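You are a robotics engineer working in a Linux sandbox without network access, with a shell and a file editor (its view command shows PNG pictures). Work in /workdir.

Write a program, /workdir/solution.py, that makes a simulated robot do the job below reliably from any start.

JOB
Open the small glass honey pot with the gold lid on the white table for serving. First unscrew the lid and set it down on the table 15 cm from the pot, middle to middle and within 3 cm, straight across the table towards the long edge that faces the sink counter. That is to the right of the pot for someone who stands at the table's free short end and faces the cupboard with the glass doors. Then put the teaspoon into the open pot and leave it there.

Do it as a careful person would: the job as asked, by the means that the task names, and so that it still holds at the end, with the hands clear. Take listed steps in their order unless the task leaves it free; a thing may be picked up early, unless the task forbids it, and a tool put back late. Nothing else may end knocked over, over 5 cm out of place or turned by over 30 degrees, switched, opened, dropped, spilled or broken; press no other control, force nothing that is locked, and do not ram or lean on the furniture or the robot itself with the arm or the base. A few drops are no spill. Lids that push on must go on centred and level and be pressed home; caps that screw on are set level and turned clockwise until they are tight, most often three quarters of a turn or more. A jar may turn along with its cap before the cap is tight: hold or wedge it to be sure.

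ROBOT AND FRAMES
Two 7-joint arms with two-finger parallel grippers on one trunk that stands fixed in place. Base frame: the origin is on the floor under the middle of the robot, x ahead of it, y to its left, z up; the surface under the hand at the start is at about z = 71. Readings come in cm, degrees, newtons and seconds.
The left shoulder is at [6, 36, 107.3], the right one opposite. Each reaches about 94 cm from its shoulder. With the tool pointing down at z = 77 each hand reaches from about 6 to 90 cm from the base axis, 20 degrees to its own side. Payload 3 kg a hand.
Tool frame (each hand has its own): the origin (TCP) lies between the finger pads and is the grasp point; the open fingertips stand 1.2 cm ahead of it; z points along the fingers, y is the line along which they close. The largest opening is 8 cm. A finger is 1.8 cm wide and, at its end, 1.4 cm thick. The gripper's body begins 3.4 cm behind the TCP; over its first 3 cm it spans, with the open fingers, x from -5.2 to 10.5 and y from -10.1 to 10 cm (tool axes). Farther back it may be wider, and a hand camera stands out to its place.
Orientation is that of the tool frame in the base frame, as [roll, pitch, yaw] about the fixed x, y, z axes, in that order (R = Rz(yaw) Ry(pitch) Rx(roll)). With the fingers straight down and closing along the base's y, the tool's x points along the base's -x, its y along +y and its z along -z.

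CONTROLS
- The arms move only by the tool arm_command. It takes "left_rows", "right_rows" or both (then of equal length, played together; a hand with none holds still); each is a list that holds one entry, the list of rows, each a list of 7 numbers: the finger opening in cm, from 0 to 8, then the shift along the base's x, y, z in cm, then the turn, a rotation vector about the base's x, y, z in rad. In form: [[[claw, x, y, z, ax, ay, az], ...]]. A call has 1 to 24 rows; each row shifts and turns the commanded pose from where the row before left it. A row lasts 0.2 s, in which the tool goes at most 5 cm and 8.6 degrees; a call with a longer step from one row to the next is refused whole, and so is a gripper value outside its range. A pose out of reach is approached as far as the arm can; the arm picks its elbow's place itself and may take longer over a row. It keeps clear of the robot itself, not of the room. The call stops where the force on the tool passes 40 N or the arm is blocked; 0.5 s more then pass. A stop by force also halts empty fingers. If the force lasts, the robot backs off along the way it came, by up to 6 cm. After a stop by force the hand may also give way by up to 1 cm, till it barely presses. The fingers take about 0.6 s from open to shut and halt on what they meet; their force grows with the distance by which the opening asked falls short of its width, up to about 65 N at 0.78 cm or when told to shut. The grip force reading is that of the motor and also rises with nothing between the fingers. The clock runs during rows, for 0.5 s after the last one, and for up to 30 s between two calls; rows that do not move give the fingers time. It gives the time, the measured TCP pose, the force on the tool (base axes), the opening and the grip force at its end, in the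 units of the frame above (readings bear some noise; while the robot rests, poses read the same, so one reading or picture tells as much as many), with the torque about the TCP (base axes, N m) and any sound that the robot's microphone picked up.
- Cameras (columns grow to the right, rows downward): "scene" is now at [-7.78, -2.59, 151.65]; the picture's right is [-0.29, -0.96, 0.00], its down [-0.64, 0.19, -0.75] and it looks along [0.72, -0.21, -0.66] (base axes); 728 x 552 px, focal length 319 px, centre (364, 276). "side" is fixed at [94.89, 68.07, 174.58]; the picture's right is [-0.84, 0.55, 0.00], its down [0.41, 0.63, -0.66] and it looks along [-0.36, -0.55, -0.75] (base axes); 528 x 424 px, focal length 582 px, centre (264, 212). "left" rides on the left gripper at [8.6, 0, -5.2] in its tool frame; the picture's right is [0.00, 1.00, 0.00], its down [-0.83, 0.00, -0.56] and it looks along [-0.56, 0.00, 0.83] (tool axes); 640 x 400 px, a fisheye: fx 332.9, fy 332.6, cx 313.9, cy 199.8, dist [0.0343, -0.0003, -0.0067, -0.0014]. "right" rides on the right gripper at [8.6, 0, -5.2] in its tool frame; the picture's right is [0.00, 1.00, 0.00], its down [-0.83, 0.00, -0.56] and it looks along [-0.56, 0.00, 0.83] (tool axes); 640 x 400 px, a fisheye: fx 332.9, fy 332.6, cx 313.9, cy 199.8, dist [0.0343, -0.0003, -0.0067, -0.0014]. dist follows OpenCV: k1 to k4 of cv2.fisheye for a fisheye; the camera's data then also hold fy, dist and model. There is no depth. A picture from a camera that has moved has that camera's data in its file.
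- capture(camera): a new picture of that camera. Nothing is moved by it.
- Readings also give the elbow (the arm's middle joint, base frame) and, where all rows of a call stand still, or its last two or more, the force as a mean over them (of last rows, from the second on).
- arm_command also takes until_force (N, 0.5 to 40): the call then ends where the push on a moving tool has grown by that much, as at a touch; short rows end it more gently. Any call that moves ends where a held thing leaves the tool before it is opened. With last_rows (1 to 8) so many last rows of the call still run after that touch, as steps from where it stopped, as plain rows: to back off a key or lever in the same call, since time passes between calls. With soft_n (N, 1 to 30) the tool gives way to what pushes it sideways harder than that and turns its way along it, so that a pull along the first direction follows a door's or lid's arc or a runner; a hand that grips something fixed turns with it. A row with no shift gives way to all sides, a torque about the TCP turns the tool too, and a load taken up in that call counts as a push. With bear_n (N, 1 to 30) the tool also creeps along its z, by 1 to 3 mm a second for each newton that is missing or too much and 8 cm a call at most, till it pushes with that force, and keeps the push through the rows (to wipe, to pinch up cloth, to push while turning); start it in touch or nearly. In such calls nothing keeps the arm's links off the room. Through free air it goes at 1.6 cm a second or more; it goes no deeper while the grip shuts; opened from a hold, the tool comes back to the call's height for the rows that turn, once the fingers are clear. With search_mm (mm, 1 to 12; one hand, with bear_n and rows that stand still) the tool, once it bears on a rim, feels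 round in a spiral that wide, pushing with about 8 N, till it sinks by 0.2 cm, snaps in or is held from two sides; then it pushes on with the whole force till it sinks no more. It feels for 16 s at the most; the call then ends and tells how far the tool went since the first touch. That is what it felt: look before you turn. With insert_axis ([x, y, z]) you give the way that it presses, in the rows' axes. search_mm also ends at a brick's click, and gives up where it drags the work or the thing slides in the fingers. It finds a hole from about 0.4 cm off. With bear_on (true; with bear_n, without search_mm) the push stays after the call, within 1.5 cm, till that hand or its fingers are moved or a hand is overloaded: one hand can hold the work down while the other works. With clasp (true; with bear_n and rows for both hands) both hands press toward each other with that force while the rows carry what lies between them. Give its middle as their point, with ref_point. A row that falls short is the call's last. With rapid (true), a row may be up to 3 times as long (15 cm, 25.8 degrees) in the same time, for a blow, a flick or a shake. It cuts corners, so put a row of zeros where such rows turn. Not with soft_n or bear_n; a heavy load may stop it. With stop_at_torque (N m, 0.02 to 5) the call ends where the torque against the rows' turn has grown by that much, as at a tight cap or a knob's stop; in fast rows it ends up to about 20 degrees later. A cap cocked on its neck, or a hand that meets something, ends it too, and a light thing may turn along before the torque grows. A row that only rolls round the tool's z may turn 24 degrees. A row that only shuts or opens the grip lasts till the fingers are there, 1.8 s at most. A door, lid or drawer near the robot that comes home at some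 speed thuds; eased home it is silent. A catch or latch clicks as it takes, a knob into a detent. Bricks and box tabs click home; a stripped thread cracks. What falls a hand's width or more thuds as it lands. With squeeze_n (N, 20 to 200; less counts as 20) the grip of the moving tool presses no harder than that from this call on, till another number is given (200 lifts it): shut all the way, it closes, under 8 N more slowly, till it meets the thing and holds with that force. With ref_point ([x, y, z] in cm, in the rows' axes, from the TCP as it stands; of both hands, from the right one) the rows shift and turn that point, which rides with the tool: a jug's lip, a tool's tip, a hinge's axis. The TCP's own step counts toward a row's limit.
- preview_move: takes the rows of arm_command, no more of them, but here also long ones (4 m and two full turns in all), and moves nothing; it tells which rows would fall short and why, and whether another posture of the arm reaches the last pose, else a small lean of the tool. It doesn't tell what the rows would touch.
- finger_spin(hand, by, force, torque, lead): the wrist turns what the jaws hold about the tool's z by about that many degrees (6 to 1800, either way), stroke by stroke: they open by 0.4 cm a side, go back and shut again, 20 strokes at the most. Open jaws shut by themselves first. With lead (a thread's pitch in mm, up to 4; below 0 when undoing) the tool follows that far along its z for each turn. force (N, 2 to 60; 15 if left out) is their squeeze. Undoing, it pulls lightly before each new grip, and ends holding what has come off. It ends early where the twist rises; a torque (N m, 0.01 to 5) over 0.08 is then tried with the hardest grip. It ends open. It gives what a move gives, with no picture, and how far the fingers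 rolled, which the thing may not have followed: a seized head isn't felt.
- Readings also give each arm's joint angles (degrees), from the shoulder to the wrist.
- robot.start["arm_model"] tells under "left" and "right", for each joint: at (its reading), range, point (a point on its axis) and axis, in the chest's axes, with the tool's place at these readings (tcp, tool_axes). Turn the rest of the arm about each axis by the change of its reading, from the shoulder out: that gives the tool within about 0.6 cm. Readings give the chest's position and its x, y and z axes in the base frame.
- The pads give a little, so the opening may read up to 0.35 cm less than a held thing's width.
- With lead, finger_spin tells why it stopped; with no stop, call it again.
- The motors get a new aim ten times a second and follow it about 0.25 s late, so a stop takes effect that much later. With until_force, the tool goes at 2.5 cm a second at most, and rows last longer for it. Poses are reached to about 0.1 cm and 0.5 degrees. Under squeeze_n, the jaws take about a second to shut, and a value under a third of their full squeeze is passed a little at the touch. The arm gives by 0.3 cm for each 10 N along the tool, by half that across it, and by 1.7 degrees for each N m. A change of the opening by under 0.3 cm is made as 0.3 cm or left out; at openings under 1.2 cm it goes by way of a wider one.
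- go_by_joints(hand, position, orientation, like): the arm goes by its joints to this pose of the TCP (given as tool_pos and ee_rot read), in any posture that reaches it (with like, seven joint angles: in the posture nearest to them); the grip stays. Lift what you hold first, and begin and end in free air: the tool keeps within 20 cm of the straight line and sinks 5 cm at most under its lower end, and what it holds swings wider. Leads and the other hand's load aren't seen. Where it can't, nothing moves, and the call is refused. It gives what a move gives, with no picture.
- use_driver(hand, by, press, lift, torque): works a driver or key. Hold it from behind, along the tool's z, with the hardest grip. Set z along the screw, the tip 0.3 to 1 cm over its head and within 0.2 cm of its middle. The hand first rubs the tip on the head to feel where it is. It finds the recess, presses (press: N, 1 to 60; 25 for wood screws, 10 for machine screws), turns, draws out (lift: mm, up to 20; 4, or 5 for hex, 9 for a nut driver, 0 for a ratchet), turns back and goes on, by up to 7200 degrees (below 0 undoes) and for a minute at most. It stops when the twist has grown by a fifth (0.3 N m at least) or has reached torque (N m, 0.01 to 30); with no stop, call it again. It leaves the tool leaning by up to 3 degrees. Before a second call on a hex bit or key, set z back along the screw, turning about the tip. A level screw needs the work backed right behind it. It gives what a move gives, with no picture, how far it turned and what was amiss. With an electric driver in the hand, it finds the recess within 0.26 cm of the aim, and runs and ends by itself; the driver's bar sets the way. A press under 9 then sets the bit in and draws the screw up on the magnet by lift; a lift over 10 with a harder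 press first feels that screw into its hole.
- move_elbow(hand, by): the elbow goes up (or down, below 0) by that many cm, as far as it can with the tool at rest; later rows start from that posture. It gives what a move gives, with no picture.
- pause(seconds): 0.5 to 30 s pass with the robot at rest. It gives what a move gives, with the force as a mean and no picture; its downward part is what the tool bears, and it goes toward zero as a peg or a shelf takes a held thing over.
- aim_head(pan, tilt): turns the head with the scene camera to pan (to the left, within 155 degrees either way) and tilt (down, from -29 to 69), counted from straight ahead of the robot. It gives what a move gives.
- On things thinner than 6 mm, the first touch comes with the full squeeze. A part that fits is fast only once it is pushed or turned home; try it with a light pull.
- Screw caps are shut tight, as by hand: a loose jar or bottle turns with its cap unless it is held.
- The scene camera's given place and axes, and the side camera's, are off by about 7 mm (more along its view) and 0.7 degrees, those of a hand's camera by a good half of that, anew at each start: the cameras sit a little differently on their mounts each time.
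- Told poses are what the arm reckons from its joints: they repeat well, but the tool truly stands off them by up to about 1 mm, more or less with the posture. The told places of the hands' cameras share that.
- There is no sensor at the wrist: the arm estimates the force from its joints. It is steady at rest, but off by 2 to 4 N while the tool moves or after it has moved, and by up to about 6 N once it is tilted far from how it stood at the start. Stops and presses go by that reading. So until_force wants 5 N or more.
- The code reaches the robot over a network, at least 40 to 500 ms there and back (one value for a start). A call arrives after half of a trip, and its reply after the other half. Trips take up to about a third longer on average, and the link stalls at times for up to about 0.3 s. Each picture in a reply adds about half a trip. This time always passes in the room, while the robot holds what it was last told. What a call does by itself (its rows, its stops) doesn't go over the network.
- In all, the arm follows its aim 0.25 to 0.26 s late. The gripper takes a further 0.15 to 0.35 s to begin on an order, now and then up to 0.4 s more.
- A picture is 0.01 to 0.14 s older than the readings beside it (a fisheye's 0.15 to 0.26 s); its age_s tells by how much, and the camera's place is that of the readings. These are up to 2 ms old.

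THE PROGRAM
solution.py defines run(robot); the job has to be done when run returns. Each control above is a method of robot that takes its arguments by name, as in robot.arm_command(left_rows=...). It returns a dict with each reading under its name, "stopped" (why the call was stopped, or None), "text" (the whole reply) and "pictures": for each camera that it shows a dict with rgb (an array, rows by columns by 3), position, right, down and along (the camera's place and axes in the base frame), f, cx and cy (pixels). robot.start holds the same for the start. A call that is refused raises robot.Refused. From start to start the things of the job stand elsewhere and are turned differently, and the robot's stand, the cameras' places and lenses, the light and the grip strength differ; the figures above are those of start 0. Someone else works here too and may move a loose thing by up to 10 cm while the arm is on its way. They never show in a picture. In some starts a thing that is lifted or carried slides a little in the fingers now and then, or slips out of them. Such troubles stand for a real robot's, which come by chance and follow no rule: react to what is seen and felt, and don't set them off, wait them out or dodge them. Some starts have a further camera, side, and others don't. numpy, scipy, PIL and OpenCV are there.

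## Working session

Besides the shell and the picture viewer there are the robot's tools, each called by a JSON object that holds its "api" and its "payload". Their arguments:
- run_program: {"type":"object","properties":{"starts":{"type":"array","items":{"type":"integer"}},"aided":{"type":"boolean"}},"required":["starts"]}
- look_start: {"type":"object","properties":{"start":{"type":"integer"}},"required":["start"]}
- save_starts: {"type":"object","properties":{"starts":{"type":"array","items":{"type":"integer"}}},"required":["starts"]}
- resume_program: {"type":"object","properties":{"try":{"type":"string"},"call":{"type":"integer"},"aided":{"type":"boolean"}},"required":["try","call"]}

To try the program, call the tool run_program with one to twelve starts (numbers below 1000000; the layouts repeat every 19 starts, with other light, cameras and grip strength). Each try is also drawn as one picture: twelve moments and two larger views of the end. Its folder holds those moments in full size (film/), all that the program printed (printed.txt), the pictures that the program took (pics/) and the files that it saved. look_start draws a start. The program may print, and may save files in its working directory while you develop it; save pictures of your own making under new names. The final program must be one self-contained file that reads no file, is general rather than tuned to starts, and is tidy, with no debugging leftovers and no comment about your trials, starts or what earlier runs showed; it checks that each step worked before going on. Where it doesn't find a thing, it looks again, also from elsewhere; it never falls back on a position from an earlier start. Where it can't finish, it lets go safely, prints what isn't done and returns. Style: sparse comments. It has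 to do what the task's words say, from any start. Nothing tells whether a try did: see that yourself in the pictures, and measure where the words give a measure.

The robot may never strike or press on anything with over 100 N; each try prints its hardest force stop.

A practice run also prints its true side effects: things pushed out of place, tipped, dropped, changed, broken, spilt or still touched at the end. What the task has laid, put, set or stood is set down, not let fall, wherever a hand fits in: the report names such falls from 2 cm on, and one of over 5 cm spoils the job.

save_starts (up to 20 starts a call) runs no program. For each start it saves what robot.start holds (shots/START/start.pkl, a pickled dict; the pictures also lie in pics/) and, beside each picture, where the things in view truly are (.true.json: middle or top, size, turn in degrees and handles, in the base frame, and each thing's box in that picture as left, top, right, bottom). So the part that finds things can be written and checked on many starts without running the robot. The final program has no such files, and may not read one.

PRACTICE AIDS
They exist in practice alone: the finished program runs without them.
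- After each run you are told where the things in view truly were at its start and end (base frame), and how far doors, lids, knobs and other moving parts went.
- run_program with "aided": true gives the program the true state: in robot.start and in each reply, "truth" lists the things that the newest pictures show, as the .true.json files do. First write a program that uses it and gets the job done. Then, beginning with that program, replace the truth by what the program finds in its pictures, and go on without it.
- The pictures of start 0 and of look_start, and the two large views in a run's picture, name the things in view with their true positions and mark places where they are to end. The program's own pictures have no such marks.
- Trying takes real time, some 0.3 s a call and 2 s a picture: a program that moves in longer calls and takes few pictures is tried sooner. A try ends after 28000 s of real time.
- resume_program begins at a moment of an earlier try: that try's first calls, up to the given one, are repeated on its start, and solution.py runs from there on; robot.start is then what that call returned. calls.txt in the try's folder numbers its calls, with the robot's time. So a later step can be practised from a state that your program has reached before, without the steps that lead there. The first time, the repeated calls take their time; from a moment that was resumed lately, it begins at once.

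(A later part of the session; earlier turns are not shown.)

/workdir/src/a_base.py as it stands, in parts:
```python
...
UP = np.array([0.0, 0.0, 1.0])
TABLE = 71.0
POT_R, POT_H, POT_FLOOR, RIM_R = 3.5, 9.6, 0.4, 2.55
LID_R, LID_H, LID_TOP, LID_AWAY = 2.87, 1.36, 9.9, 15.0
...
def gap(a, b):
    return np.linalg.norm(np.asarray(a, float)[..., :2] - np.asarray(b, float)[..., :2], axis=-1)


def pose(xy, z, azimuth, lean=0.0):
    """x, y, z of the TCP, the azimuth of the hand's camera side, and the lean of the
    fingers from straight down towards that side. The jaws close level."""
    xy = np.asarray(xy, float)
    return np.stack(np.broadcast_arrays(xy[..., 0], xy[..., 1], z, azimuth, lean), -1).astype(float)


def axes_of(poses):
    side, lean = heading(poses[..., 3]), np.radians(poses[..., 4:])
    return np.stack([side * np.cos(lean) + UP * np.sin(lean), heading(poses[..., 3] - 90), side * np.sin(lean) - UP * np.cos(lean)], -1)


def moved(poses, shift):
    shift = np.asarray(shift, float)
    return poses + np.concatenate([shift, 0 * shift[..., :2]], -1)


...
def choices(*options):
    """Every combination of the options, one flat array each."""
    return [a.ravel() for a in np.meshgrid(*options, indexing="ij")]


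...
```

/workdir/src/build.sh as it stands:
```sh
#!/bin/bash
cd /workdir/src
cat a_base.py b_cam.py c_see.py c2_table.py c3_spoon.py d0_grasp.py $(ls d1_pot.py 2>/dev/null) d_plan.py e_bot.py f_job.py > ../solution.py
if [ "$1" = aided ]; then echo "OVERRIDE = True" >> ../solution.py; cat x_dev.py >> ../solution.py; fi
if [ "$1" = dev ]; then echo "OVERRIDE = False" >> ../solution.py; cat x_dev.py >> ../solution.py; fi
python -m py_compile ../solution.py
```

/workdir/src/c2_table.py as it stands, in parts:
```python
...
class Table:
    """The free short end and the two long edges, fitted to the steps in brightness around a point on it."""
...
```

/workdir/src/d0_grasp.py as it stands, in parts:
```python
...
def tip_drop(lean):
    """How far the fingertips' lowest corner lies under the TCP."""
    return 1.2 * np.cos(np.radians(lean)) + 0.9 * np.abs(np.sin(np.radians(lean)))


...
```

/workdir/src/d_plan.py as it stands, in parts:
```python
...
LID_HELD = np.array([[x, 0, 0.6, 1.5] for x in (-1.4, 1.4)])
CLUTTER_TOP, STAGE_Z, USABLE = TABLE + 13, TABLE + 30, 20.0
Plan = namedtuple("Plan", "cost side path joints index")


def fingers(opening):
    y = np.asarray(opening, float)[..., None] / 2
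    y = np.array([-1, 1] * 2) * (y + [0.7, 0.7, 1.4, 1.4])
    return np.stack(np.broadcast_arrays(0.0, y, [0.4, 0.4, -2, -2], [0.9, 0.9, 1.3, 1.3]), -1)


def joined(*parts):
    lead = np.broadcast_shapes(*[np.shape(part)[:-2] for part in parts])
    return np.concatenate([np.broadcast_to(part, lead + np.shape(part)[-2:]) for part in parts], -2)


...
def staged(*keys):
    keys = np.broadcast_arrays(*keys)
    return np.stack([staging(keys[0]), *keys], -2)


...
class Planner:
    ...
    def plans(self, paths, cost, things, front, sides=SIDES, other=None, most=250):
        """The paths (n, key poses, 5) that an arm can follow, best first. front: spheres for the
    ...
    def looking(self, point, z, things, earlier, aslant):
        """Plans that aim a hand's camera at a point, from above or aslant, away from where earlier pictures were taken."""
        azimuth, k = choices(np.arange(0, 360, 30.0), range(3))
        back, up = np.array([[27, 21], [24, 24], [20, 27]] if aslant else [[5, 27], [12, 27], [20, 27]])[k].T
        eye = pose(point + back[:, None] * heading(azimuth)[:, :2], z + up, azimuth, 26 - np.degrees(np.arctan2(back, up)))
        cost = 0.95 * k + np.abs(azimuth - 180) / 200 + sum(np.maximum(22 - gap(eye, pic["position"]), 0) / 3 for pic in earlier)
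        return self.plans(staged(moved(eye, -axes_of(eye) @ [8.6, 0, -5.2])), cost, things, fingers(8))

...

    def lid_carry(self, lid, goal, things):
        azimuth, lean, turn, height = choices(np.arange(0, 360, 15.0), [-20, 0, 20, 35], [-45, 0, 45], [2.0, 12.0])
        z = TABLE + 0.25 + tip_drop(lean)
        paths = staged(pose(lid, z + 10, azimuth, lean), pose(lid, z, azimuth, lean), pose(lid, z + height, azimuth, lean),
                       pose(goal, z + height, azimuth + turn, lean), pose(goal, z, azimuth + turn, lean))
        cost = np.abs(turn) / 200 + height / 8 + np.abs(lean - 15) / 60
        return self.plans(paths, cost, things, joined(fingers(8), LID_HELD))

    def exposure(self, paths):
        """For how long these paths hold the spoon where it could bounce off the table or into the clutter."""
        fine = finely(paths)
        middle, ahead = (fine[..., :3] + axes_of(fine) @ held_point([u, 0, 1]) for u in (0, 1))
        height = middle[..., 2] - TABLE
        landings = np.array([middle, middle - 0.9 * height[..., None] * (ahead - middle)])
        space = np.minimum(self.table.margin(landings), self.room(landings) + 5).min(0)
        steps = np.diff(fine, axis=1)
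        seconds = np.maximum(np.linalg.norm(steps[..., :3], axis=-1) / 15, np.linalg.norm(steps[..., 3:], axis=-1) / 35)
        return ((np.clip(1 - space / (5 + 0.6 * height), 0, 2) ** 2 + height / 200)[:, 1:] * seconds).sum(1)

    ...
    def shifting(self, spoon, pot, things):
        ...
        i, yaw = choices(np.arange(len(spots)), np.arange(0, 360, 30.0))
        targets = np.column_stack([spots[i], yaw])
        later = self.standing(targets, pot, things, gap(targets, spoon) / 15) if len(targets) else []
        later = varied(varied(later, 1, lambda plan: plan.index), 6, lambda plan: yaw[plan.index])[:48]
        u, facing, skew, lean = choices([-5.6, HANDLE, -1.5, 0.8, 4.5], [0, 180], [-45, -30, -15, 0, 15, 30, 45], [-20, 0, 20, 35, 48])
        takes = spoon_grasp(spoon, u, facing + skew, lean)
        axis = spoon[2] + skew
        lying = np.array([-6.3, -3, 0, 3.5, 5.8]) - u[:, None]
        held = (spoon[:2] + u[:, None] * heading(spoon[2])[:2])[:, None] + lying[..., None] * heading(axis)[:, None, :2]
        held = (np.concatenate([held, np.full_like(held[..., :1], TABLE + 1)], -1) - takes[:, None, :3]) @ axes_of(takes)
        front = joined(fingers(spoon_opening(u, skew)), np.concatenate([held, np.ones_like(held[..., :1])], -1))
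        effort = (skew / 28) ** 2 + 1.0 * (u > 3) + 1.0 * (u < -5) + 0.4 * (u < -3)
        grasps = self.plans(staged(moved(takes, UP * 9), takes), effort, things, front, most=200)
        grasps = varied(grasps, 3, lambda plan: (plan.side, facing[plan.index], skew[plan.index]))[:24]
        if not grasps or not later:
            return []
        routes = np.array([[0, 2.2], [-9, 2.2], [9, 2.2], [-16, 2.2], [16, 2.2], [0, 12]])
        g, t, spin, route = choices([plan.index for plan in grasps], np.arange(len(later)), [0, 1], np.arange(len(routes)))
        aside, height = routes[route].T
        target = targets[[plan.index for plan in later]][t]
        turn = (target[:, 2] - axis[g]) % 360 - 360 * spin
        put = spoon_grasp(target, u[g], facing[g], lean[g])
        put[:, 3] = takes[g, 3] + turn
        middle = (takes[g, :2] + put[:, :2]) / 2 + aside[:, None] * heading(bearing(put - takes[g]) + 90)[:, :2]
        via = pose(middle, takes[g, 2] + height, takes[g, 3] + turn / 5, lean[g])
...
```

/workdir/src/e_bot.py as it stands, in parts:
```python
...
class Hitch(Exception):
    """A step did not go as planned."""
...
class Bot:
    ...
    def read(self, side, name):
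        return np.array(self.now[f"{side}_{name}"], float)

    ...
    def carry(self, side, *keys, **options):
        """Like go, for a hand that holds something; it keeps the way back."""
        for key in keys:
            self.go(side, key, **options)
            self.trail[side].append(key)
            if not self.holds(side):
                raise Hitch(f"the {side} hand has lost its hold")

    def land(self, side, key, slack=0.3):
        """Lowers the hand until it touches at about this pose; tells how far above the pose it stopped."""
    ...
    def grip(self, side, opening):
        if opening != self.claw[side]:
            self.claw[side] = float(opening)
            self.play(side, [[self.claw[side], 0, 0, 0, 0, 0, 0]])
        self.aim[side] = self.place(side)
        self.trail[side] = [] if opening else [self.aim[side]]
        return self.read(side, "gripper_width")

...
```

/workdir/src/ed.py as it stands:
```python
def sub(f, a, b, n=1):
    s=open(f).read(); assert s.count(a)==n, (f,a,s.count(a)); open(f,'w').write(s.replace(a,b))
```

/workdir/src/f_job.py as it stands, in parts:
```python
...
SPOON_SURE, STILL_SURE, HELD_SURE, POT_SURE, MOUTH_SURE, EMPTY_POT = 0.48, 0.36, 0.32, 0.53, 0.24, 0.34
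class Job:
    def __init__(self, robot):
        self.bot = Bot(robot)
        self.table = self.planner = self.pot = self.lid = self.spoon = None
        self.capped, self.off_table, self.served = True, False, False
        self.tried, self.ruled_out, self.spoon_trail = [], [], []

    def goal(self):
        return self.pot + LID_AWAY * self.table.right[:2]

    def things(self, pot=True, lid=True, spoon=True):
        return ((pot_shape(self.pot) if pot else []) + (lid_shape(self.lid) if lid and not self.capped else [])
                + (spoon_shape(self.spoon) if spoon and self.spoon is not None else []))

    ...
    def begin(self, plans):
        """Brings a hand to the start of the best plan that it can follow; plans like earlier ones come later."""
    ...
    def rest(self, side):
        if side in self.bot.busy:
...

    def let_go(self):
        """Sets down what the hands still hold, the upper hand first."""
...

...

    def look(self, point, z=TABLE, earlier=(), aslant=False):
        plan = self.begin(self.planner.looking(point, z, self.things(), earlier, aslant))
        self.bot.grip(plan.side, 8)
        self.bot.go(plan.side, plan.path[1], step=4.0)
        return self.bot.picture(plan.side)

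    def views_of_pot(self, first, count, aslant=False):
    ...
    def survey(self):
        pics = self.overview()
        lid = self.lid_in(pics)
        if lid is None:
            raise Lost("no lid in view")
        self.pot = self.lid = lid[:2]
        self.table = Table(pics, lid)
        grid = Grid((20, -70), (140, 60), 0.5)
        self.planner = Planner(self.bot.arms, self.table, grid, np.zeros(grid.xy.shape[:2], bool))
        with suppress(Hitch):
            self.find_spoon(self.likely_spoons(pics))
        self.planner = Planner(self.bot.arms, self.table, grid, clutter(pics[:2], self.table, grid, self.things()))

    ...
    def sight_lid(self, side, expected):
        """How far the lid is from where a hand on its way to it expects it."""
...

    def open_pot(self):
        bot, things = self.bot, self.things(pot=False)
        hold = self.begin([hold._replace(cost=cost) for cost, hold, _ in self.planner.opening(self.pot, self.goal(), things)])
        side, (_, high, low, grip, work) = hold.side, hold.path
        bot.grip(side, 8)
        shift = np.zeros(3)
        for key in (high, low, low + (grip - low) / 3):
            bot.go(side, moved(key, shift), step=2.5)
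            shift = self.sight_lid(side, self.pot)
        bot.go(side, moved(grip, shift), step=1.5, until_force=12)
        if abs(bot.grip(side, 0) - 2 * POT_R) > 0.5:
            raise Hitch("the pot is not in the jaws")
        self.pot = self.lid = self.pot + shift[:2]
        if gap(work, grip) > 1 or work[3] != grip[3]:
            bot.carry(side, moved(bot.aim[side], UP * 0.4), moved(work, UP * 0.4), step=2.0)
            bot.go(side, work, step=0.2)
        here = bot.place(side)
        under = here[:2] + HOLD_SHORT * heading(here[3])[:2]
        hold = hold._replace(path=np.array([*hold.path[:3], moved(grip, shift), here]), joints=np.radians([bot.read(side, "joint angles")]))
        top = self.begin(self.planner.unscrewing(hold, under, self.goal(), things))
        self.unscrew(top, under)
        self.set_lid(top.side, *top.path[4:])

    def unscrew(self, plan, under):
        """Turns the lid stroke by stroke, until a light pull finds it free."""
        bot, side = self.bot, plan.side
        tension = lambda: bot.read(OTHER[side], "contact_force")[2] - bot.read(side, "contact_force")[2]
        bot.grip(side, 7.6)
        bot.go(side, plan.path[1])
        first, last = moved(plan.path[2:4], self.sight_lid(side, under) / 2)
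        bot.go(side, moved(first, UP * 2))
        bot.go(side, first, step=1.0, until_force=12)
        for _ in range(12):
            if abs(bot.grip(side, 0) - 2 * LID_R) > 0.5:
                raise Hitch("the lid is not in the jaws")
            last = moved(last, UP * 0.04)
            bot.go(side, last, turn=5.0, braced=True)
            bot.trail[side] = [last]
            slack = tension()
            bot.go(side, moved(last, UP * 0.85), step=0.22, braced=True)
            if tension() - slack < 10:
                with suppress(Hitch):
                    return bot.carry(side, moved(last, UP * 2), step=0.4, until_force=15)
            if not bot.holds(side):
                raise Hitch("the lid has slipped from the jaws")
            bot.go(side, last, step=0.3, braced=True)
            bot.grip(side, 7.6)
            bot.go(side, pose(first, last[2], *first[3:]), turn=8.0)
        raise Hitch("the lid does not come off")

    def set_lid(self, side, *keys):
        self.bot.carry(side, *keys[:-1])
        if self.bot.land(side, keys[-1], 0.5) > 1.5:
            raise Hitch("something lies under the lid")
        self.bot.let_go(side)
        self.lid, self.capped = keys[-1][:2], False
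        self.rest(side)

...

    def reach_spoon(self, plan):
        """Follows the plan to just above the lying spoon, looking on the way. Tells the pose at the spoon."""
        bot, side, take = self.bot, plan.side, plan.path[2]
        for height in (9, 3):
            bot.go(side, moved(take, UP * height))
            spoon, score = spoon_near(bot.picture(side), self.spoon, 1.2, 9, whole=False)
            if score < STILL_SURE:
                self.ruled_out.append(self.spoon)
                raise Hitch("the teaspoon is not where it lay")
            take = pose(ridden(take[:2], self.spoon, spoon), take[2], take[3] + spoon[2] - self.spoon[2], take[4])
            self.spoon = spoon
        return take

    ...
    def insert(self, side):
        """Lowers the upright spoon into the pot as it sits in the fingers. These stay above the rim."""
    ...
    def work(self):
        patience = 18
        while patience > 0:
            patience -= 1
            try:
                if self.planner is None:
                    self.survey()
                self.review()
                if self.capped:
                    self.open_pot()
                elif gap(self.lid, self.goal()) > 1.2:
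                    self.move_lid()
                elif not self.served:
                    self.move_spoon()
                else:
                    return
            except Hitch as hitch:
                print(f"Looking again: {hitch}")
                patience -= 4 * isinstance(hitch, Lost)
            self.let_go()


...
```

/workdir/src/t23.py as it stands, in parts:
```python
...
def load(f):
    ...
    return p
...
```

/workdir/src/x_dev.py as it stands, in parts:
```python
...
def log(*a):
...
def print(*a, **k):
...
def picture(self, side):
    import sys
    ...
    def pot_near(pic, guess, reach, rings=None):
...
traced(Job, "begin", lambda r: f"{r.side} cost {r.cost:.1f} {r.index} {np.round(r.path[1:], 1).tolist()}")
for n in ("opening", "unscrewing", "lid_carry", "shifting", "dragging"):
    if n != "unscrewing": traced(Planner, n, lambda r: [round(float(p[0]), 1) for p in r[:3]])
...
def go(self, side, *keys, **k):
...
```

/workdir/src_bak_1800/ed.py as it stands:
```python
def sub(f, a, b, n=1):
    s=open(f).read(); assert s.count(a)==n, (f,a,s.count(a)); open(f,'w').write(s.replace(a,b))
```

View /workdir/runs/028_start5017/film.png

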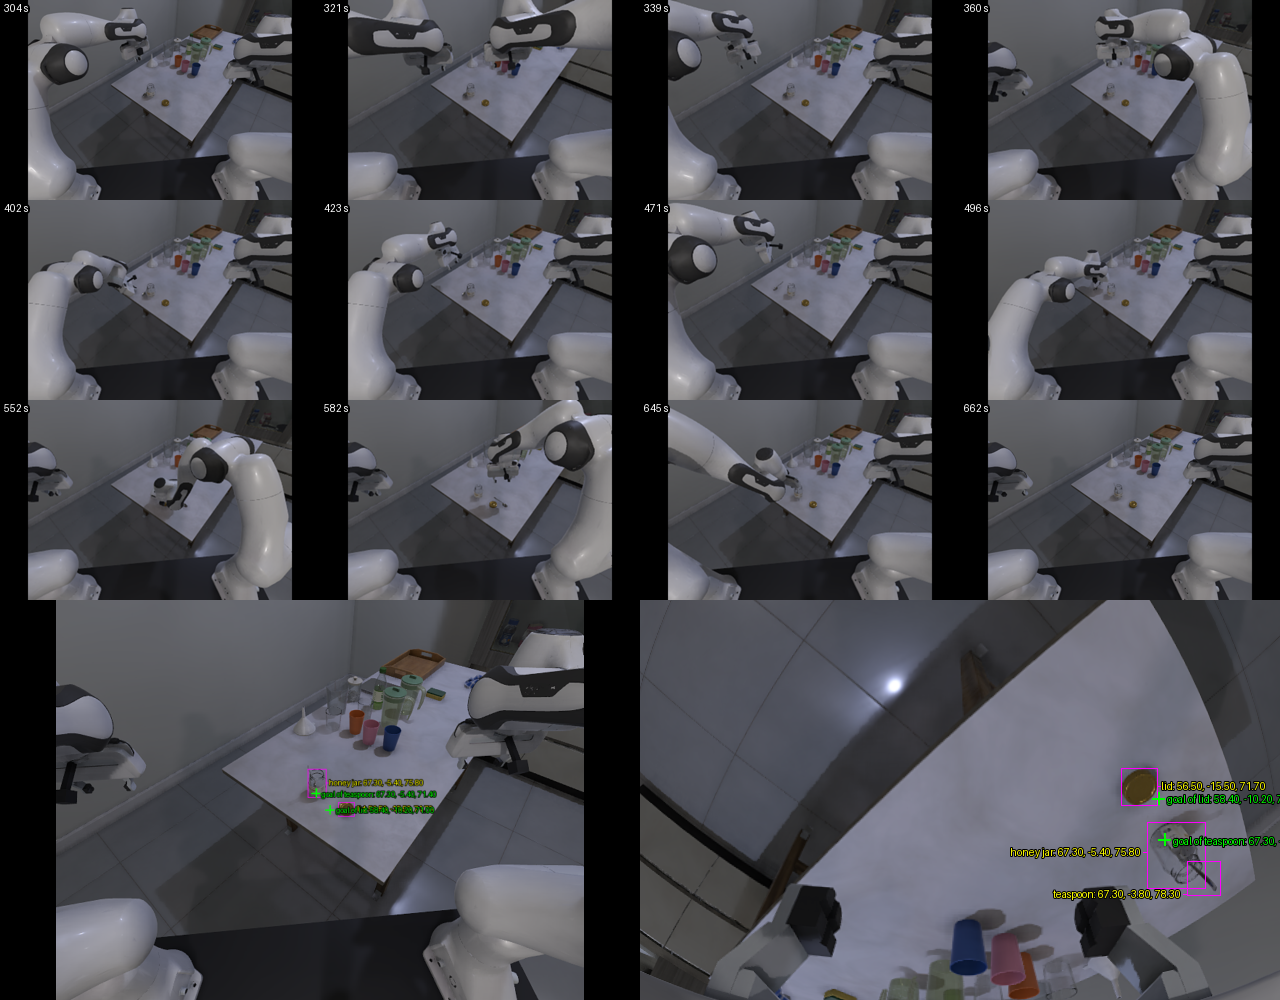

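```bash
cd /workdir/src && cat > t42.py <<'EOF'
import re,glob,numpy as np
np.set_printoptions(precision=1,suppress=True,linewidth=200)
for f in sorted(glob.glob('../runs/0[12]*/log.txt')):
    L=open(f).read().split('\n')
    lids=[];sp=[];pots=[];ev=[]
    for i,l in enumerate(L):
        t=re.findall(r'array\(\[([^\]]*)\]',l)
        if not t: continue
        try: v=np.array([float(x) for x in t[-1].split(',')])
        except: continue
        if len(v)!=5: continue
        if l.startswith('lid_in') and v[2]>79: lids.append((i,v))
        if l.startswith('spoon_near'): sp.append((i,v))
        if l.startswith('pot_near'): pots.append((i,v))
    if not lids: continue
    P=lids+pots; d=[np.hypot(*(b[1][:2]-a[1][:2])) for a,b in zip(P,P[1:])]
    first_grip=next((i for i,l in enumerate(L) if re.search(r' w 0\.[1-9]',l)),1e9)
    S=[s for s in sp if s[0]<first_grip]; e=[np.hypot(*(b[1][:2]-a[1][:2])) for a,b in zip(S,S[1:])]
    tot=np.hypot(*(P[-1][1][:2]-P[0][1][:2]))
    if tot>1.0 or (e and max(e)>1): print(f.split('/')[2],'pot total',round(tot,1),[ (P[k+1][0],round(x,1)) for k,x in enumerate(d) if x>.8],'spoon',[ (S[k+1][0],round(x,1)) for k,x in enumerate(e) if x>1], [l[:70] for l in L if l.startswith('PRINT')][:3])
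print(len(glob.glob('../runs/0[12]*/log.txt')))
EOF
python t42.py; grep -l "Looking again" ../runs/01[89]*/printed.txt | while read f; do echo $f; head -3 $f; done
```

```text
013_start2 pot total 8.0 [(283, np.float64(50.6)), (291, np.float64(49.8)), (319, np.float64(49.7)), (334, np.float64(48.0)), (385, np.float64(48.0)), (393, np.float64(48.6)), (412, np.float64(48.6)), (427, np.float64(48.3))] spoon [] ['PRINT stroke 0 pull 16.1', 'PRINT stroke 1 pull 14.4', 'PRINT stroke 2 pull 15.7']
013_start3 pot total 0.1 [(49, np.float64(13.1)), (104, np.float64(13.1))] spoon [(154, np.float64(8.5))] ['PRINT stroke 0 pull 11.8', 'PRINT stroke 1 pull 9.4', 'PRINT stroke 2 pull 11.4']
013_start9 pot total 1965.2 [(191, np.float64(67.1)), (198, np.float64(2006.5))] spoon [] ['PRINT stroke 0 pull 12.6', 'PRINT stroke 1 pull 11.9', 'PRINT stroke 2 pull 13.0']
014_start10 pot total 0.1 [(56, np.float64(16.6)), (112, np.float64(16.7))] spoon [(168, np.float64(6.3))] ['PRINT Looking again: the teaspoon is not where it lay', 'PRINT Done.']
014_start13 pot total 0.1 [] spoon [(161, np.float64(7.3))] ['PRINT Looking again: the teaspoon is not where it lay', 'PRINT Looking again: the teaspoon is not in the jaws', 'PRINT Looking again: the teaspoon is not in the jaws']
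015_start29 pot total 0.1 [(56, np.float64(16.5)), (112, np.float64(16.6))] spoon [(194, np.float64(9.0))] ['PRINT Looking again: stopped in row 5 (left hand): the force on the to', 'PRINT Looking again: the teaspoon is not where it lay', 'PRINT Done.']
015_start31 pot total 0.2 [(57, np.float64(17.1)), (113, np.float64(17.2))] spoon [(166, np.float64(5.3))] ['PRINT Looking again: the teaspoon is not where it lay', 'PRINT Done.']
015_start33 pot total 0.0 [] spoon [(136, np.float64(6.2))] ['PRINT Looking again: the teaspoon is not where it lay', 'PRINT Done.']
016_start20 pot total 0.1 [] spoon [(135, np.float64(8.1))] ['PRINT Looking again: the teaspoon is not where it lay', 'PRINT Done.']
016_start23 pot total 0.1 [] spoon [(163, np.float64(5.7)), (184, np.float64(1.3))] ['PRINT Looking again: the teaspoon is not where it lay', 'PRINT Done.']
016_start26 pot total 0.2 [] spoon [(216, np.float64(9.3))] ['PRINT Looking again: stopped in row 5 (right hand): the force on the t', 'PRINT Looking again: the teaspoon is not where it lay', 'PRINT Done.']
016_start29 pot total 0.1 [(56, np.float64(16.7)), (112, np.float64(16.6))] spoon [(196, np.float64(19.8))] ['PRINT Done.']
017_start26 pot total 0.0 [] spoon [(163, np.float64(5.1))] ['PRINT Looking again: the teaspoon is not where it lay', 'PRINT Done.']
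017_start28 pot total 0.1 [] spoon [(136, np.float64(8.0))] ['PRINT Looking again: the teaspoon is not where it lay', 'PRINT Done.']
017_start38 pot total 0.0 [] spoon [(134, np.float64(9.2)), (199, np.float64(22.7))] ['PRINT Looking again: the teaspoon is not where it lay', 'PRINT Done.']
017_start40 pot total 0.0 [] spoon [(162, np.float64(4.9))] ['PRINT Looking again: the teaspoon is not where it lay', 'PRINT Looking again: the teaspoon is not in the jaws as it should be', 'PRINT Done.']
024_start4003 pot total 0.0 [] spoon [(145, np.float64(9.5))] ['PRINT Done.']
024_start4004 pot total 0.1 [] spoon [(166, np.float64(13.5))] ['PRINT Done.']
026_start5007 pot total 0.1 [(58, np.float64(15.5)), (115, np.float64(15.5))] spoon [(225, np.float64(21.5))] ['PRINT Done.']
026_start5011 pot total 0.0 [] spoon [(213, np.float64(13.4))] ['PRINT Done.']
84
../runs/018_start1001/printed.txt
Looking again: the teaspoon is not where it lay
Looking again: stopped in row 4 (left hand): the held thing left the tool; the commanded pose is now the measured one
Done.
../runs/018_start1002/printed.txt
Looking again: the teaspoon is not where it lay
Done.
../runs/018_start1007/printed.txt
Looking again: the teaspoon is not where it lay
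Looking again: the teaspoon is not in the jaws as it should be
Looking again: the right hand has lost its hold
../runs/018_start1008/printed.txt
Looking again: the teaspoon is not where it lay
Done.
../runs/019_start1013/printed.txt
Looking again: the lid is not where it was
Looking again: the lid is not where it was
Looking again: the lid is not where it was
../runs/019_start1015/printed.txt
Looking again: stopped in row 2 (left hand): the held thing left the tool; the commanded pose is now the measured one
Looking again: the teaspoon is not where it lay
Looking again: the teaspoon is not in the jaws as it should be
../runs/019_start1017/printed.txt
Looking again: the teaspoon is not where it lay
Done.
../runs/019_start2001/printed.txt
Looking again: the teaspoon is not where it lay
Done.
../runs/019_start2003/printed.txt
Looking again: the teaspoon is not where it lay
Done.
```

```bash
cd /workdir/src && python - <<'EOF'
import pickle
for d in pickle.load(open('../runs/028_start5017/data.pkl','rb')):
    if 85<d['n']<130: print(d['n'],d['tag'],d['truth']['honey jar'])
EOF
sed -n '283,294p' ../runs/028_start5017/calls.txt; sed -n '320,345p' ../runs/028_start5017/calls.txt; head -3 ../runs/028_start5017/calls.txt;  tail -1 ../runs/028_start5017/calls.txt
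```

```text
90 ['look', 'review', 'work'] [  69.5    0.    75.8 -137.     0. ]
98 ['look', 'find_spoon', 'move_spoon'] [  69.5    0.    75.8 -137.     0. ]
105 ['reach_spoon', 'take_spoon', 'shift_spoon'] [  69.5    0.    75.8 -137.     0. ]
107 ['reach_spoon', 'take_spoon', 'shift_spoon'] [  69.5    0.    75.8 -137.     0. ]
125 ['look', 'review', 'work'] [  67.3   -5.4   75.8 -133.     0. ]
283 491.4 s arm_command
284 493.8 s arm_command
285 494.3 s capture
286 495.9 s arm_command
287 496.3 s capture
288 497.7 s arm_command
289 501.5 s arm_command
290 502.9 s arm_command
291 505.3 s arm_command
292 508.4 s arm_command
293 511.0 s arm_command
294 513.1 s arm_command
320 562.5 s arm_command
321 564.9 s arm_command
322 568.2 s go_by_joints
323 571.4 s go_by_joints
324 571.7 s preview_move
325 573.2 s arm_command
326 574.5 s arm_command
327 574.9 s capture
328 576.6 s arm_command
329 577.8 s arm_command
330 579.6 s go_by_joints
331 580.1 s preview_move
332 581.6 s arm_command
333 581.9 s capture
334 588.5 s arm_command
335 590.1 s arm_command
336 592.1 s go_by_joints
337 592.4 s preview_move
338 594.1 s arm_command
339 596.4 s arm_command
340 596.7 s capture
341 598.5 s arm_command
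342 598.8 s capture
343 600.1 s arm_command
344 604.0 s arm_command
345 605.5 s arm_command
1 1.9 s go_by_joints
2 3.8 s go_by_joints
3 5.6 s go_by_joints
380 662.0 s go_by_joints
```

```bash
cd /workdir && cat > solution.py <<'EOF'
import numpy as np
def run(robot):
    def show(r):
        print(np.round(r["left_tool_pos"],1) if "left_tool_pos" in r else "", r.get("left_gripper_width"), [(t["name"], t["centre"], t["yaw"], t["tilt"]) for t in r.get("truth", []) if t["name"] in ("teaspoon", "honey jar")])
    show(robot.capture(camera="left"))
    for k in range(4):
        robot.arm_command(left_rows=[[[0, -10.7/8, -16.4/8, 0, 0, 0, np.radians(16.5/8)]]*2])
        show(robot.capture(camera="left"))
        robot.capture(camera="scene")
EOF
```

```text
(no output)
```

{"api": "resume_program", "payload": {"try": "028_start5017", "call": 291, "aided": true}}

```text
start 5017: the program crashed; ended at 506 s after 1 calls; force stops 0; side effects: teaspoon is still touched; picture: runs/029_start5017/film.png
truly, at the start (base frame, cm): honey jar middle [69.0, 0.4, 75.8], turned -135.0 degrees; lid middle [69.0, 0.4, 80.2], turned -135.0 degrees; teaspoon middle [83.4, 13.3, 71.7], turned 81.0 degrees
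truly, at the end (base frame, cm): honey jar middle [69.5, 0.0, 75.8], turned -137.0 degrees; lid middle [58.6, -9.9, 71.7], turned 102.0 degrees; work table top [126.2, -46.3, 71.0], turned -135.0 degrees; teaspoon middle [80.0, 11.2, 83.6], turned 152.0 degrees; honey jar top [69.5, 0.0, 71.4], turned -137.0 degrees; funnel middle [112.1, -3.2, 77.2], turned -45.0 degrees; tumbler middle [112.1, -17.3, 75.6], turned -135.0 degrees
Traceback (most recent call last):
  File "solution.py", line 5, in run
    show(robot.capture(camera="left"))
    ~~~~^^^^^^^^^^^^^^^^^^^^^^^^^^^^^^
  File "solution.py", line 4, in show
    print(np.round(r["left_tool_pos"],1) if "left_tool_pos" in r else "", r.get("left_gripper_width"), [(t["name"], t["centre"], t["yaw"], t["tilt"]) for t in r.get("truth", []) if t["name"] in ("teaspoon", "honey jar")])
                                                                                                                    ~^^^^^^^^^^
KeyError: 'centre'
```

```bash
cd /workdir && sed -i 's/if t\["name"\] in ("teaspoon", "honey jar")/if "centre" in t and t["name"] in ("teaspoon", "honey jar")/' solution.py
```

```text
(no output)
```

{"api": "resume_program", "payload": {"try": "028_start5017", "call": 291, "aided": true}}

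```text
start 5017: the program ran to its end; ended at 516 s after 13 calls; force stops 0; side effects: teaspoon is still touched; picture: runs/030_start5017/film.png
truly, at the start (base frame, cm): honey jar middle [69.0, 0.4, 75.8], turned -135.0 degrees; lid middle [69.0, 0.4, 80.2], turned -135.0 degrees; teaspoon middle [83.4, 13.3, 71.7], turned 81.0 degrees
truly, at the end (base frame, cm): honey jar middle [69.5, 0.0, 75.8], turned -137.0 degrees; lid middle [58.6, -9.9, 71.7], turned 102.0 degrees; teaspoon middle [69.1, -5.1, 83.7], turned 170.0 degrees; honey jar top [69.5, 0.0, 71.4], turned -137.0 degrees; plastic cup middle [97.9, -32.9, 76.0], turned -95.0 degrees; funnel middle [112.1, -3.2, 77.2], turned -45.0 degrees; plastic cup middle [92.3, -41.4, 76.0], turned -135.0 degrees
 None [('honey jar', [69.5, 0.0, 75.8], -137.0, 0), ('teaspoon', [80.0, 11.2, 83.6], 152.0, 87)]
 None [('honey jar', [69.5, 0.0, 75.8], -137.0, 0), ('teaspoon', [77.3, 7.1, 83.6], 156.0, 87)]
 None [('honey jar', [69.5, 0.0, 75.8], -137.0, 0), ('teaspoon', [74.5, 3.0, 83.7], 161.0, 88)]
 None [('honey jar', [69.5, 0.0, 75.8], -137.0, 0), ('teaspoon', [71.9, -1.0, 83.7], 166.0, 88)]
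 None [('honey jar', [69.5, 0.0, 75.8], -137.0, 0), ('teaspoon', [69.1, -5.1, 83.7], 170.0, 88)]
```

```bash
cd /workdir && cat > solution.py <<'EOF'
import numpy as np
def run(robot):
    r = robot.capture(camera="scene")
    print(robot.start.get("left_joint angles"), robot.start.get("left_elbow"), [(t["name"], t["centre"], t["yaw"], t["tilt"]) for t in r.get("truth", []) if "centre" in t and t["name"] in ("teaspoon", "honey jar")])
EOF
```

```text
(no output)
```

{"api": "resume_program", "payload": {"try": "028_start5017", "call": 294, "aided": true}}

```text
start 5017: the program ran to its end; ended at 513 s after 1 calls; force stops 0; side effects: teaspoon is still touched; picture: runs/031_start5017/film.png
truly, at the start (base frame, cm): honey jar middle [69.0, 0.4, 75.8], turned -135.0 degrees; lid middle [69.0, 0.4, 80.2], turned -135.0 degrees; teaspoon middle [83.4, 13.3, 71.7], turned 81.0 degrees
truly, at the end (base frame, cm): honey jar middle [69.5, 0.0, 75.8], turned -137.0 degrees; lid middle [58.6, -9.9, 71.7], turned 102.0 degrees; work table top [126.2, -46.3, 71.0], turned -135.0 degrees; teaspoon middle [58.5, -21.4, 73.0], turned -129.0 degrees; honey jar top [69.5, 0.0, 71.4], turned -137.0 degrees; plastic cup middle [92.3, -41.4, 76.0], turned -135.0 degrees; plastic cup middle [97.9, -32.9, 76.0], turned -95.0 degrees
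[49.6, 73.5, -3.8, 49.9, 4.6, 56.6, -73.7] [27.6, 11.5, 108.41] [('honey jar', [69.5, 0.0, 75.8], -137.0, 0), ('teaspoon', [58.5, -21.4, 73.0], -129.0, 86)]
```

{"api": "resume_program", "payload": {"try": "028_start5017", "call": 300, "aided": true}}

```text
start 5017: the program ran to its end; ended at 526 s after 1 calls; force stops 0; side effects: none; picture: runs/032_start5017/film.png
truly, at the start (base frame, cm): honey jar middle [69.0, 0.4, 75.8], turned -135.0 degrees; lid middle [69.0, 0.4, 80.2], turned -135.0 degrees; teaspoon middle [83.4, 13.3, 71.7], turned 81.0 degrees
truly, at the end (base frame, cm): honey jar middle [69.5, 0.0, 75.8], turned -137.0 degrees; lid middle [58.6, -9.9, 71.7], turned 102.0 degrees; work table top [126.2, -46.3, 71.0], turned -135.0 degrees; teaspoon middle [58.4, -21.5, 71.7], turned -142.0 degrees; honey jar top [69.5, 0.0, 71.4], turned -137.0 degrees
[48.7, 52.3, -2.1, 48.7, 1.4, 79.2, -72.7] [26.0, 13.6, 120.11] [('honey jar', [69.5, 0.0, 75.8], -137.0, 0), ('teaspoon', [58.4, -21.5, 71.7], -142.0, 13)]
```

```bash
cd /workdir/runs && sed -n '294,306p' 028_start5017/calls.txt; n=$(grep -n '^    125 ' 028_start5017/log.txt | head -1 | cut -d: -f1); sed -n "$n,\$p" 028_start5017/log.txt | grep -E 'spoon_near|pot_near' | head -6 | cut -c1-200
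```

```text
294 513.1 s arm_command
295 515.5 s arm_command
296 517.4 s arm_command
297 519.2 s arm_command
298 521.1 s arm_command
299 522.5 s arm_command
300 524.7 s arm_command
301 528.8 s go_by_joints
302 532.2 s go_by_joints
303 532.6 s preview_move
304 533.8 s arm_command
305 534.2 s capture
306 536.3 s arm_command
pot_near (0.3s) -> ((array([67.15, -5.35]), np.float64(0.6651674743821632)), array([  67.3,   -5.4,   75.8, -133. ,    0. ]))
pot_near (0.3s) -> ((array([67.25, -5.35]), np.float64(0.6800623341349673)), array([  67.3,   -5.4,   75.8, -133. ,    0. ]))
spoon_near (0.1s) -> ((array([  58.42,  -21.39, -146.  ]), np.float64(0.7233146575399928)), array([  58.6,  -21.4,   71.7, -146. ,    0. ]))
spoon_near (0.1s) -> ((array([ 58.29, -20.48,  36.  ]), np.float64(0.3290540292694301)), array([  58.6,  -21.4,   71.7, -146. ,    0. ]))
spoon_near (0.1s) -> ((array([  77.42,   -2.54, -173.  ]), np.float64(0.3260970281837466)), array([  58.6,  -21.4,   71.7, -146. ,    0. ]))
spoon_near (0.1s) -> ((array([  57.22,  -18.03, -178.  ]), np.float64(0.27796282367564656)), array([  58.6,  -21.4,   71.7, -146. ,    0. ]))
```

{"api": "resume_program", "payload": {"try": "028_start5017", "call": 305, "aided": true}}

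```text
start 5017: the program ran to its end; ended at 536 s after 1 calls; force stops 0; side effects: none; picture: runs/033_start5017/film.png
truly, at the start (base frame, cm): honey jar middle [69.0, 0.4, 75.8], turned -135.0 degrees; lid middle [69.0, 0.4, 80.2], turned -135.0 degrees; teaspoon middle [83.4, 13.3, 71.7], turned 81.0 degrees
truly, at the end (base frame, cm): honey jar middle [69.5, 0.0, 75.8], turned -137.0 degrees; lid middle [58.6, -9.9, 71.7], turned 102.0 degrees; teaspoon middle [58.4, -21.5, 71.7], turned -142.0 degrees; honey jar top [69.5, 0.0, 71.4], turned -137.0 degrees
[-5.7, -35.5, -7.1, 153.8, -4.6, 61.7, -9.6] [-5.69, 35.9, 137.81] [('honey jar', [69.5, 0.0, 75.8], -137.0, 0), ('teaspoon', [58.4, -21.5, 71.7], -142.0, 13)]
```

```bash
cd /workdir/src && python - <<'EOF'
from ed import sub
sub('d_plan.py','''        held = (np.concatenate([held, np.full_like(held[..., :1], TABLE + 1)], -1) - takes[:, None, :3]) @ axes_of(takes)
''','''        held = (np.concatenate([held, TABLE + 1 - 0.55 * np.abs(lying[..., None])], -1) - takes[:, None, :3]) @ axes_of(takes)
''')
sub('d_plan.py','''[16, 2.2], [0, 12]])''','''[16, 2.2], [0, 12], [0, 17]])''')
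EOF
python t6.py s > /tmp/new4_costs.txt; paste -d'\n' <(grep stand /tmp/new3_costs.txt) <(grep stand /tmp/new4_costs.txt) | grep shift | sed 's/stand.*| //' | cut -c1-200
```

```text
0 shift t 3.2 right c 4.5 q [ 34.  64. -10.  78.  27.  20. -23.] [ 77.47   1.74  72.44 263.   -20.  ] [ 76.08  -3.53  74.64 210.   -20.  ]
0 shift t 3.2 right c 4.5 q [ 34.  64. -10.  78.  27.  20. -23.] [ 77.47   1.74  72.44 263.   -20.  ] [ 76.08  -3.53  74.64 210.   -20.  ]
1 shift t 1.9 left c 5.5 q [ 14.  70.   4.  64. -58.  33. -89.] [83.56 14.13 72.5  51.   35.  ] [83.74 15.42 74.7  30.   35.  ]
1 shift t 2.0 left c 5.5 q [ 14.  70.   4.  64. -58.  33. -89.] [83.56 14.13 72.5  51.   35.  ] [83.74 15.42 74.7  30.   35.  ]
2 shift t 2.7 right c 6.9 q [  13.   76.   22.   48.  -24.   80. -179.] [  81.8    -4.     72.44 -124.    -20.  ] [ 71.32  -8.82  74.64  30.   -20.  ]
2 shift t 2.7 right c 6.9 q [  13.   76.   22.   48.  -24.   80. -179.] [  81.8    -4.     72.44 -124.    -20.  ] [ 71.32  -8.82  74.64  30.   -20.  ]
3 shift t 3.2 left c 8.9 q [19. 57.  7. 89. 53. 56. 44.] [ 89.78  28.11  72.47 -47.    48.  ] [  59.89   -1.45   84.47 -120.     48.  ]
3 shift t 3.2 left c 9.7 q [19. 57.  7. 89. 54. 56. 44.] [ 89.78  28.11  72.47 -47.    48.  ] [  59.89   -1.45   89.47 -120.     48.  ]
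7 shift t 3.9 left c 4.5 q [ 24.  57.  -1.  84.   2.  39. -98.] [75.21  8.97 72.2  52.    0.  ] [70.6   8.31 74.4  60.    0.  ]
7 shift t 4.0 left c 4.5 q [ 24.  57.  -1.  84.   2.  39. -98.] [75.21  8.97 72.2  52.    0.  ] [70.6   8.31 74.4  60.    0.  ]
8 shift t 3.6 left c 4.8 q [16. 73. -8. 53.  9. 54. 38.] [ 77.56  25.21  72.2  164.     0.  ] [ 81.7   20.25  74.4  210.     0.  ]
8 shift t 3.3 left c 4.8 q [16. 73. -8. 53.  9. 54. 38.] [ 77.56  25.21  72.2  164.     0.  ] [ 81.7   20.25  74.4  210.     0.  ]
10 shift t 1.4 right c 9.0 q [ 31.  78. -17.  47. -16.  72. -58.] [ 84.99  -5.76  72.5  382.    35.  ] [ 77.   -16.55  74.7  270.    35.  ]
10 shift t 1.5 right c 9.0 q [ 31.  78. -17.  47. -16.  72. -58.] [ 84.99  -5.76  72.5  382.    35.  ] [ 77.   -16.55  74.7  270.    35.  ]
12 shift t 1.6 left c 8.8 q [  33.   76.   -1.   50.  -23.   47. -103.] [ 87.29  19.87  72.44 -28.    20.  ] [76.08 -3.53 74.64 30.   20.  ]
12 shift t 1.5 left c 9.4 q [  33.   76.   -1.   50.  -23.   47. -103.] [ 87.29  19.87  72.44 -28.    20.  ] [76.08 -3.53 74.64 30.   20.  ]
13 shift t 3.2 left c 8.2 q [ 7. 78. -4. 47. 46. 61. 71.] [ 85.46  25.19  72.5  -78.    35.  ] [ 83.    20.15  74.7  -90.    35.  ]
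13 shift t 3.2 left c 8.2 q [ 7. 78. -4. 47. 46. 61. 71.] [ 85.46  25.19  72.5  -78.    35.  ] [ 83.    20.15  74.7  -90.    35.  ]
14 shift t 1.9 left c 6.9 q [   2.   74.   15.   52.    5.   62. -116.] [ 80.27   4.88  72.44 110.   -20.  ] [ 79.03  18.52  74.64  60.   -20.  ]
14 shift t 1.7 left c 6.9 q [   2.   74.   15.   52.    5.   62. -116.] [ 80.27   4.88  72.44 110.   -20.  ] [ 79.03  18.52  74.64  60.   -20.  ]
17 shift t 3.7 left c 8.5 q [ 32.  44.  11. 114. 108.  30.  26.] [ 76.95   5.16  72.47 257.    48.  ] [ 47.    -7.91  84.47 270.    48.  ]
17 shift t 3.6 left c 9.2 q [ 34.  44.   9. 114. 109.  31.  26.] [ 76.95   5.16  72.47 257.    48.  ] [ 47.    -7.91  89.47 270.    48.  ]
18 shift t 4.7 right c 7.8 q [ 48.  41. -10. 121. -91.  38. -25.] [ 57.9   12.59  72.47 -12.    48.  ] [ 53.44  -9.26  74.67 -30.    48.  ]
18 shift t 4.1 right c 7.8 q [ 47.  41. -10. 121. -91.  38. -25.] [ 57.9   12.59  72.47 -12.    48.  ] [ 53.44  -9.26  74.67 -30.    48.  ]
```

```bash
cd /workdir/src && python - <<'EOF'
from ed import sub
sub('d_plan.py','TABLE + 1 - 0.55 * np.abs(lying[..., None])','TABLE + 1 - 0.4 * np.abs(lying[..., None])')
sub('d_plan.py','[0, 12], [0, 17]])','[0, 12], [0, 15], [0, 18]])')
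sub('d_plan.py','''        held = (spoon[:2] + u[:, None]''','''        # The held spoon may droop to either side of the fingers.
        held = (spoon[:2] + u[:, None]''')
sub('d_plan.py','''    def lid_carry(self, lid, goal, things):
        azimuth, lean, turn, height = choices(np.arange(0, 360, 15.0), [-20, 0, 20, 35], [-45, 0, 45], [2.0, 12.0])
        z = TABLE + 0.25 + tip_drop(lean)
        paths = staged(pose(lid, z + 10, azimuth, lean), pose(lid, z, azimuth, lean), pose(lid, z + height, azimuth, lean),
                       pose(goal, z + height, azimuth + turn, lean), pose(goal, z, azimuth + turn, lean))
        cost = np.abs(turn) / 200 + height / 8 + np.abs(lean - 15) / 60
        return self.plans(paths, cost, things, joined(fingers(8), LID_HELD))
''','''    def carrying(self, start, end, things, tips, turns, heights):
        """Plans that take a round thing from above, with the fingertips at the given height, and set it down elsewhere."""
        azimuth, lean, turn, height = choices(np.arange(0, 360, 15.0), [-20, 0, 20, 35], turns, heights)
        z = TABLE + tips + tip_drop(lean)
        paths = staged(pose(start, z + 10, azimuth, lean), pose(start, z, azimuth, lean), pose(start, z + height, azimuth, lean),
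                       pose(end, z + height, azimuth + turn, lean), pose(end, z, azimuth + turn, lean))
        cost = np.abs(turn) / 200 + height / 8 + np.abs(lean - 15) / 60
        under = (TABLE + 1 - z)[:, None] * axes_of(paths[:, 1])[:, 2]
        return self.plans(paths, cost, things, joined(fingers(8), np.insert(under, 3, 1.5 + (tips > 5), 1)[:, None] + [[-1.4, 0, 0, 0], [1.4, 0, 0, 0]]))
''')
EOF
grep -n "LID_HELD" *.py | grep -v '^t'
```

```text
d_plan.py:11:LID_HELD = np.array([[x, 0, 0.6, 1.5] for x in (-1.4, 1.4)])
d_plan.py:229:        return self.plans(paths, cost, things + pot_shape(work), joined(fingers(7), LID_HELD), [OTHER[hold.side]],
```

```bash
cd /workdir/src && python - <<'EOF'
from ed import sub
s=open('d_plan.py').read()
a=s.index('    def carrying('); b=s.index('    def exposure(')
s=s[:a]+'''    def carrying(self, load, start, end, things):
        """Plans that take a round thing from above and set it down elsewhere."""
        azimuth, lean, turn, height = choices(np.arange(0, 360, 15.0), [-20, 0, 20, 35], load.turns, load.lifts)
        z = TABLE + load.level + tip_drop(lean)
        paths = staged(pose(start, z + 10, azimuth, lean), pose(start, z, azimuth, lean), pose(start, z + height, azimuth, lean),
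                       pose(end, z + height, azimuth + turn, lean), pose(end, z, azimuth + turn, lean))
        cost = np.abs(turn) / 200 + height / 8 + np.abs(lean - 15) / 60
        return self.plans(paths, cost, things, joined(fingers(8), load.spheres))

'''+s[b:]
open('d_plan.py','w').write(s)
sub('d_plan.py','''LID_HELD = np.array([[x, 0, 0.6, 1.5] for x in (-1.4, 1.4)])
''','')
sub('d_plan.py','''Plan = namedtuple("Plan", "cost side path joints index")
''','''Plan = namedtuple("Plan", "cost side path joints index")
Load = namedtuple("Load", "name width level turns lifts spheres")
LID = Load("lid", 2 * LID_R, 0.25, [-45, 0, 45], [2.0, 12.0], [[x, 0, 0.6, 1.5] for x in (-1.4, 1.4)])
NECK = Load("pot", 5.3, 8.5, [0], [1.5], [[0, 0, z, POT_R] for z in (3.5, 7)])
''')
sub('d_plan.py','joined(fingers(7), LID_HELD)','joined(fingers(7), LID.spheres)')

sub('f_job.py','''        self.table = self.planner = self.pot = self.lid = self.spoon = None
''','''        self.table = self.planner = self.pot = self.home = self.lid = self.spoon = None
''')
sub('f_job.py','''        self.tried, self.ruled_out, self.spoon_trail = [], [], []

    def goal(self):
        return self.pot + LID_AWAY * self.table.right[:2]
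''','''        self.tried, self.ruled_out, self.spoon_trail, self.pot_moves = [], [], [], 0

    def goal(self):
        return (self.home if self.capped and self.home is not None else self.pot) + LID_AWAY * self.table.right[:2]
''')
sub('f_job.py','''    def look(self, point, z=TABLE, earlier=(), aslant=False):
        plan = self.begin(self.planner.looking(point, z, self.things(), earlier, aslant))
        self.bot.grip(plan.side, 8)
        self.bot.go(plan.side, plan.path[1], step=4.0)
        return self.bot.picture(plan.side)
''','''    def hover(self, plans):
        plan = self.begin(plans)
        self.bot.grip(plan.side, 8)
        self.bot.go(plan.side, plan.path[1], step=4.0)
        return plan

    def look(self, point, z=TABLE, earlier=(), aslant=False):
        return self.bot.picture(self.hover(self.planner.looking(point, z, self.things(), earlier, aslant)).side)
''')
sub('f_job.py','''        self.pot = self.lid = self.pot + shift[:2]
''','''        self.pot = self.lid = self.pot + shift[:2]
        self.home = self.pot if self.home is None else self.home
''')
sub('f_job.py','''        self.set_lid(top.side, *top.path[4:])
''','''        self.set_down(LID, top.side, *top.path[4:])
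        self.lid, self.capped = top.path[-1, :2], False
        self.rest(top.side)
''')
sub('f_job.py','''            if abs(bot.grip(side, 0) - 2 * LID_R) > 0.5:
                raise Hitch("the lid is not in the jaws")
            last =''','''            self.seize(LID, side)
            last =''')
s=open('f_job.py').read()
a=s.index('    def set_lid('); b=s.index('    def reach_spoon(')
s=s[:a]+'''    def seize(self, load, side):
        if abs(self.bot.grip(side, 0) - load.width) > 0.5:
            raise Hitch(f"the {load.name} is not in the jaws")

    def set_down(self, load, side, *keys):
        self.bot.carry(side, *keys[:-1])
        if self.bot.land(side, keys[-1], 0.5) > 1.5:
            raise Hitch(f"something lies under the {load.name}")
        self.bot.let_go(side)

    def transfer(self, load, plan, shift):
        take, lift = moved(plan.path[2:4], shift)
        self.bot.go(plan.side, moved(take, UP * 2))
        self.bot.go(plan.side, take, step=0.2, until_force=8)
        self.seize(load, plan.side)
        self.set_down(load, plan.side, lift, *plan.path[4:])

    def move_lid(self):
        plan = self.hover(self.planner.carrying(LID, self.lid, self.goal(), self.things(lid=False)))
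        self.transfer(LID, plan, self.sight_lid(plan.side, self.lid))
        self.lid = self.goal()

    def move_pot(self):
        """Puts the open pot back where it stood."""
        self.pot_moves += 1
        plan = self.hover(self.planner.carrying(NECK, self.pot, self.home, self.things(pot=False)))
        pot, score = pot_near(self.bot.picture(plan.side), self.pot, 1.5)
        if score < POT_SURE:
            raise Hitch("the pot is not where it was")
        self.transfer(NECK, plan, np.append(pot - self.pot, 0))
        self.pot = self.home

'''+s[b:]
open('f_job.py','w').write(s)
sub('f_job.py','''                elif gap(self.lid, self.goal()) > 1.2:
''','''                elif not self.served and self.pot_moves < 3 and gap(self.pot, self.home) > 1.5:
                    self.move_pot()
                elif gap(self.lid, self.goal()) > 1.2:
''')
sub('x_dev.py','"lid_carry"','"carrying"')
sub('x_resume.py','''    self.table = Table(pics, lid)
''','''    self.table = Table(pics, lid)
    self.home = np.array(HOME) if HOME else self.pot
''')
EOF
./build.sh dev && cat x_resume.py >> ../solution.py && echo "HOME = (72.5, 5.0)" >> ../solution.py; grep -n "def work" -A28 f_job.py
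```

```text
342:    def work(self):
343-        patience = 18
344-        while patience > 0:
345-            patience -= 1
346-            try:
347-                if self.planner is None:
348-                    self.survey()
349-                self.review()
350-                if self.capped:
351-                    self.open_pot()
352-                elif not self.served and self.pot_moves < 3 and gap(self.pot, self.home) > 1.5:
353-                    self.move_pot()
354-                elif gap(self.lid, self.goal()) > 1.2:
355-                    self.move_lid()
356-                elif not self.served:
357-                    self.move_spoon()
358-                else:
359-                    return
360-            except Hitch as hitch:
361-                print(f"Looking again: {hitch}")
362-                patience -= 4 * isinstance(hitch, Lost)
363-            self.let_go()
364-
365-
366-def run(robot):
367-    job = Job(robot)
368-    try:
369-        job.work()
370-    except Hitch as hitch:
```

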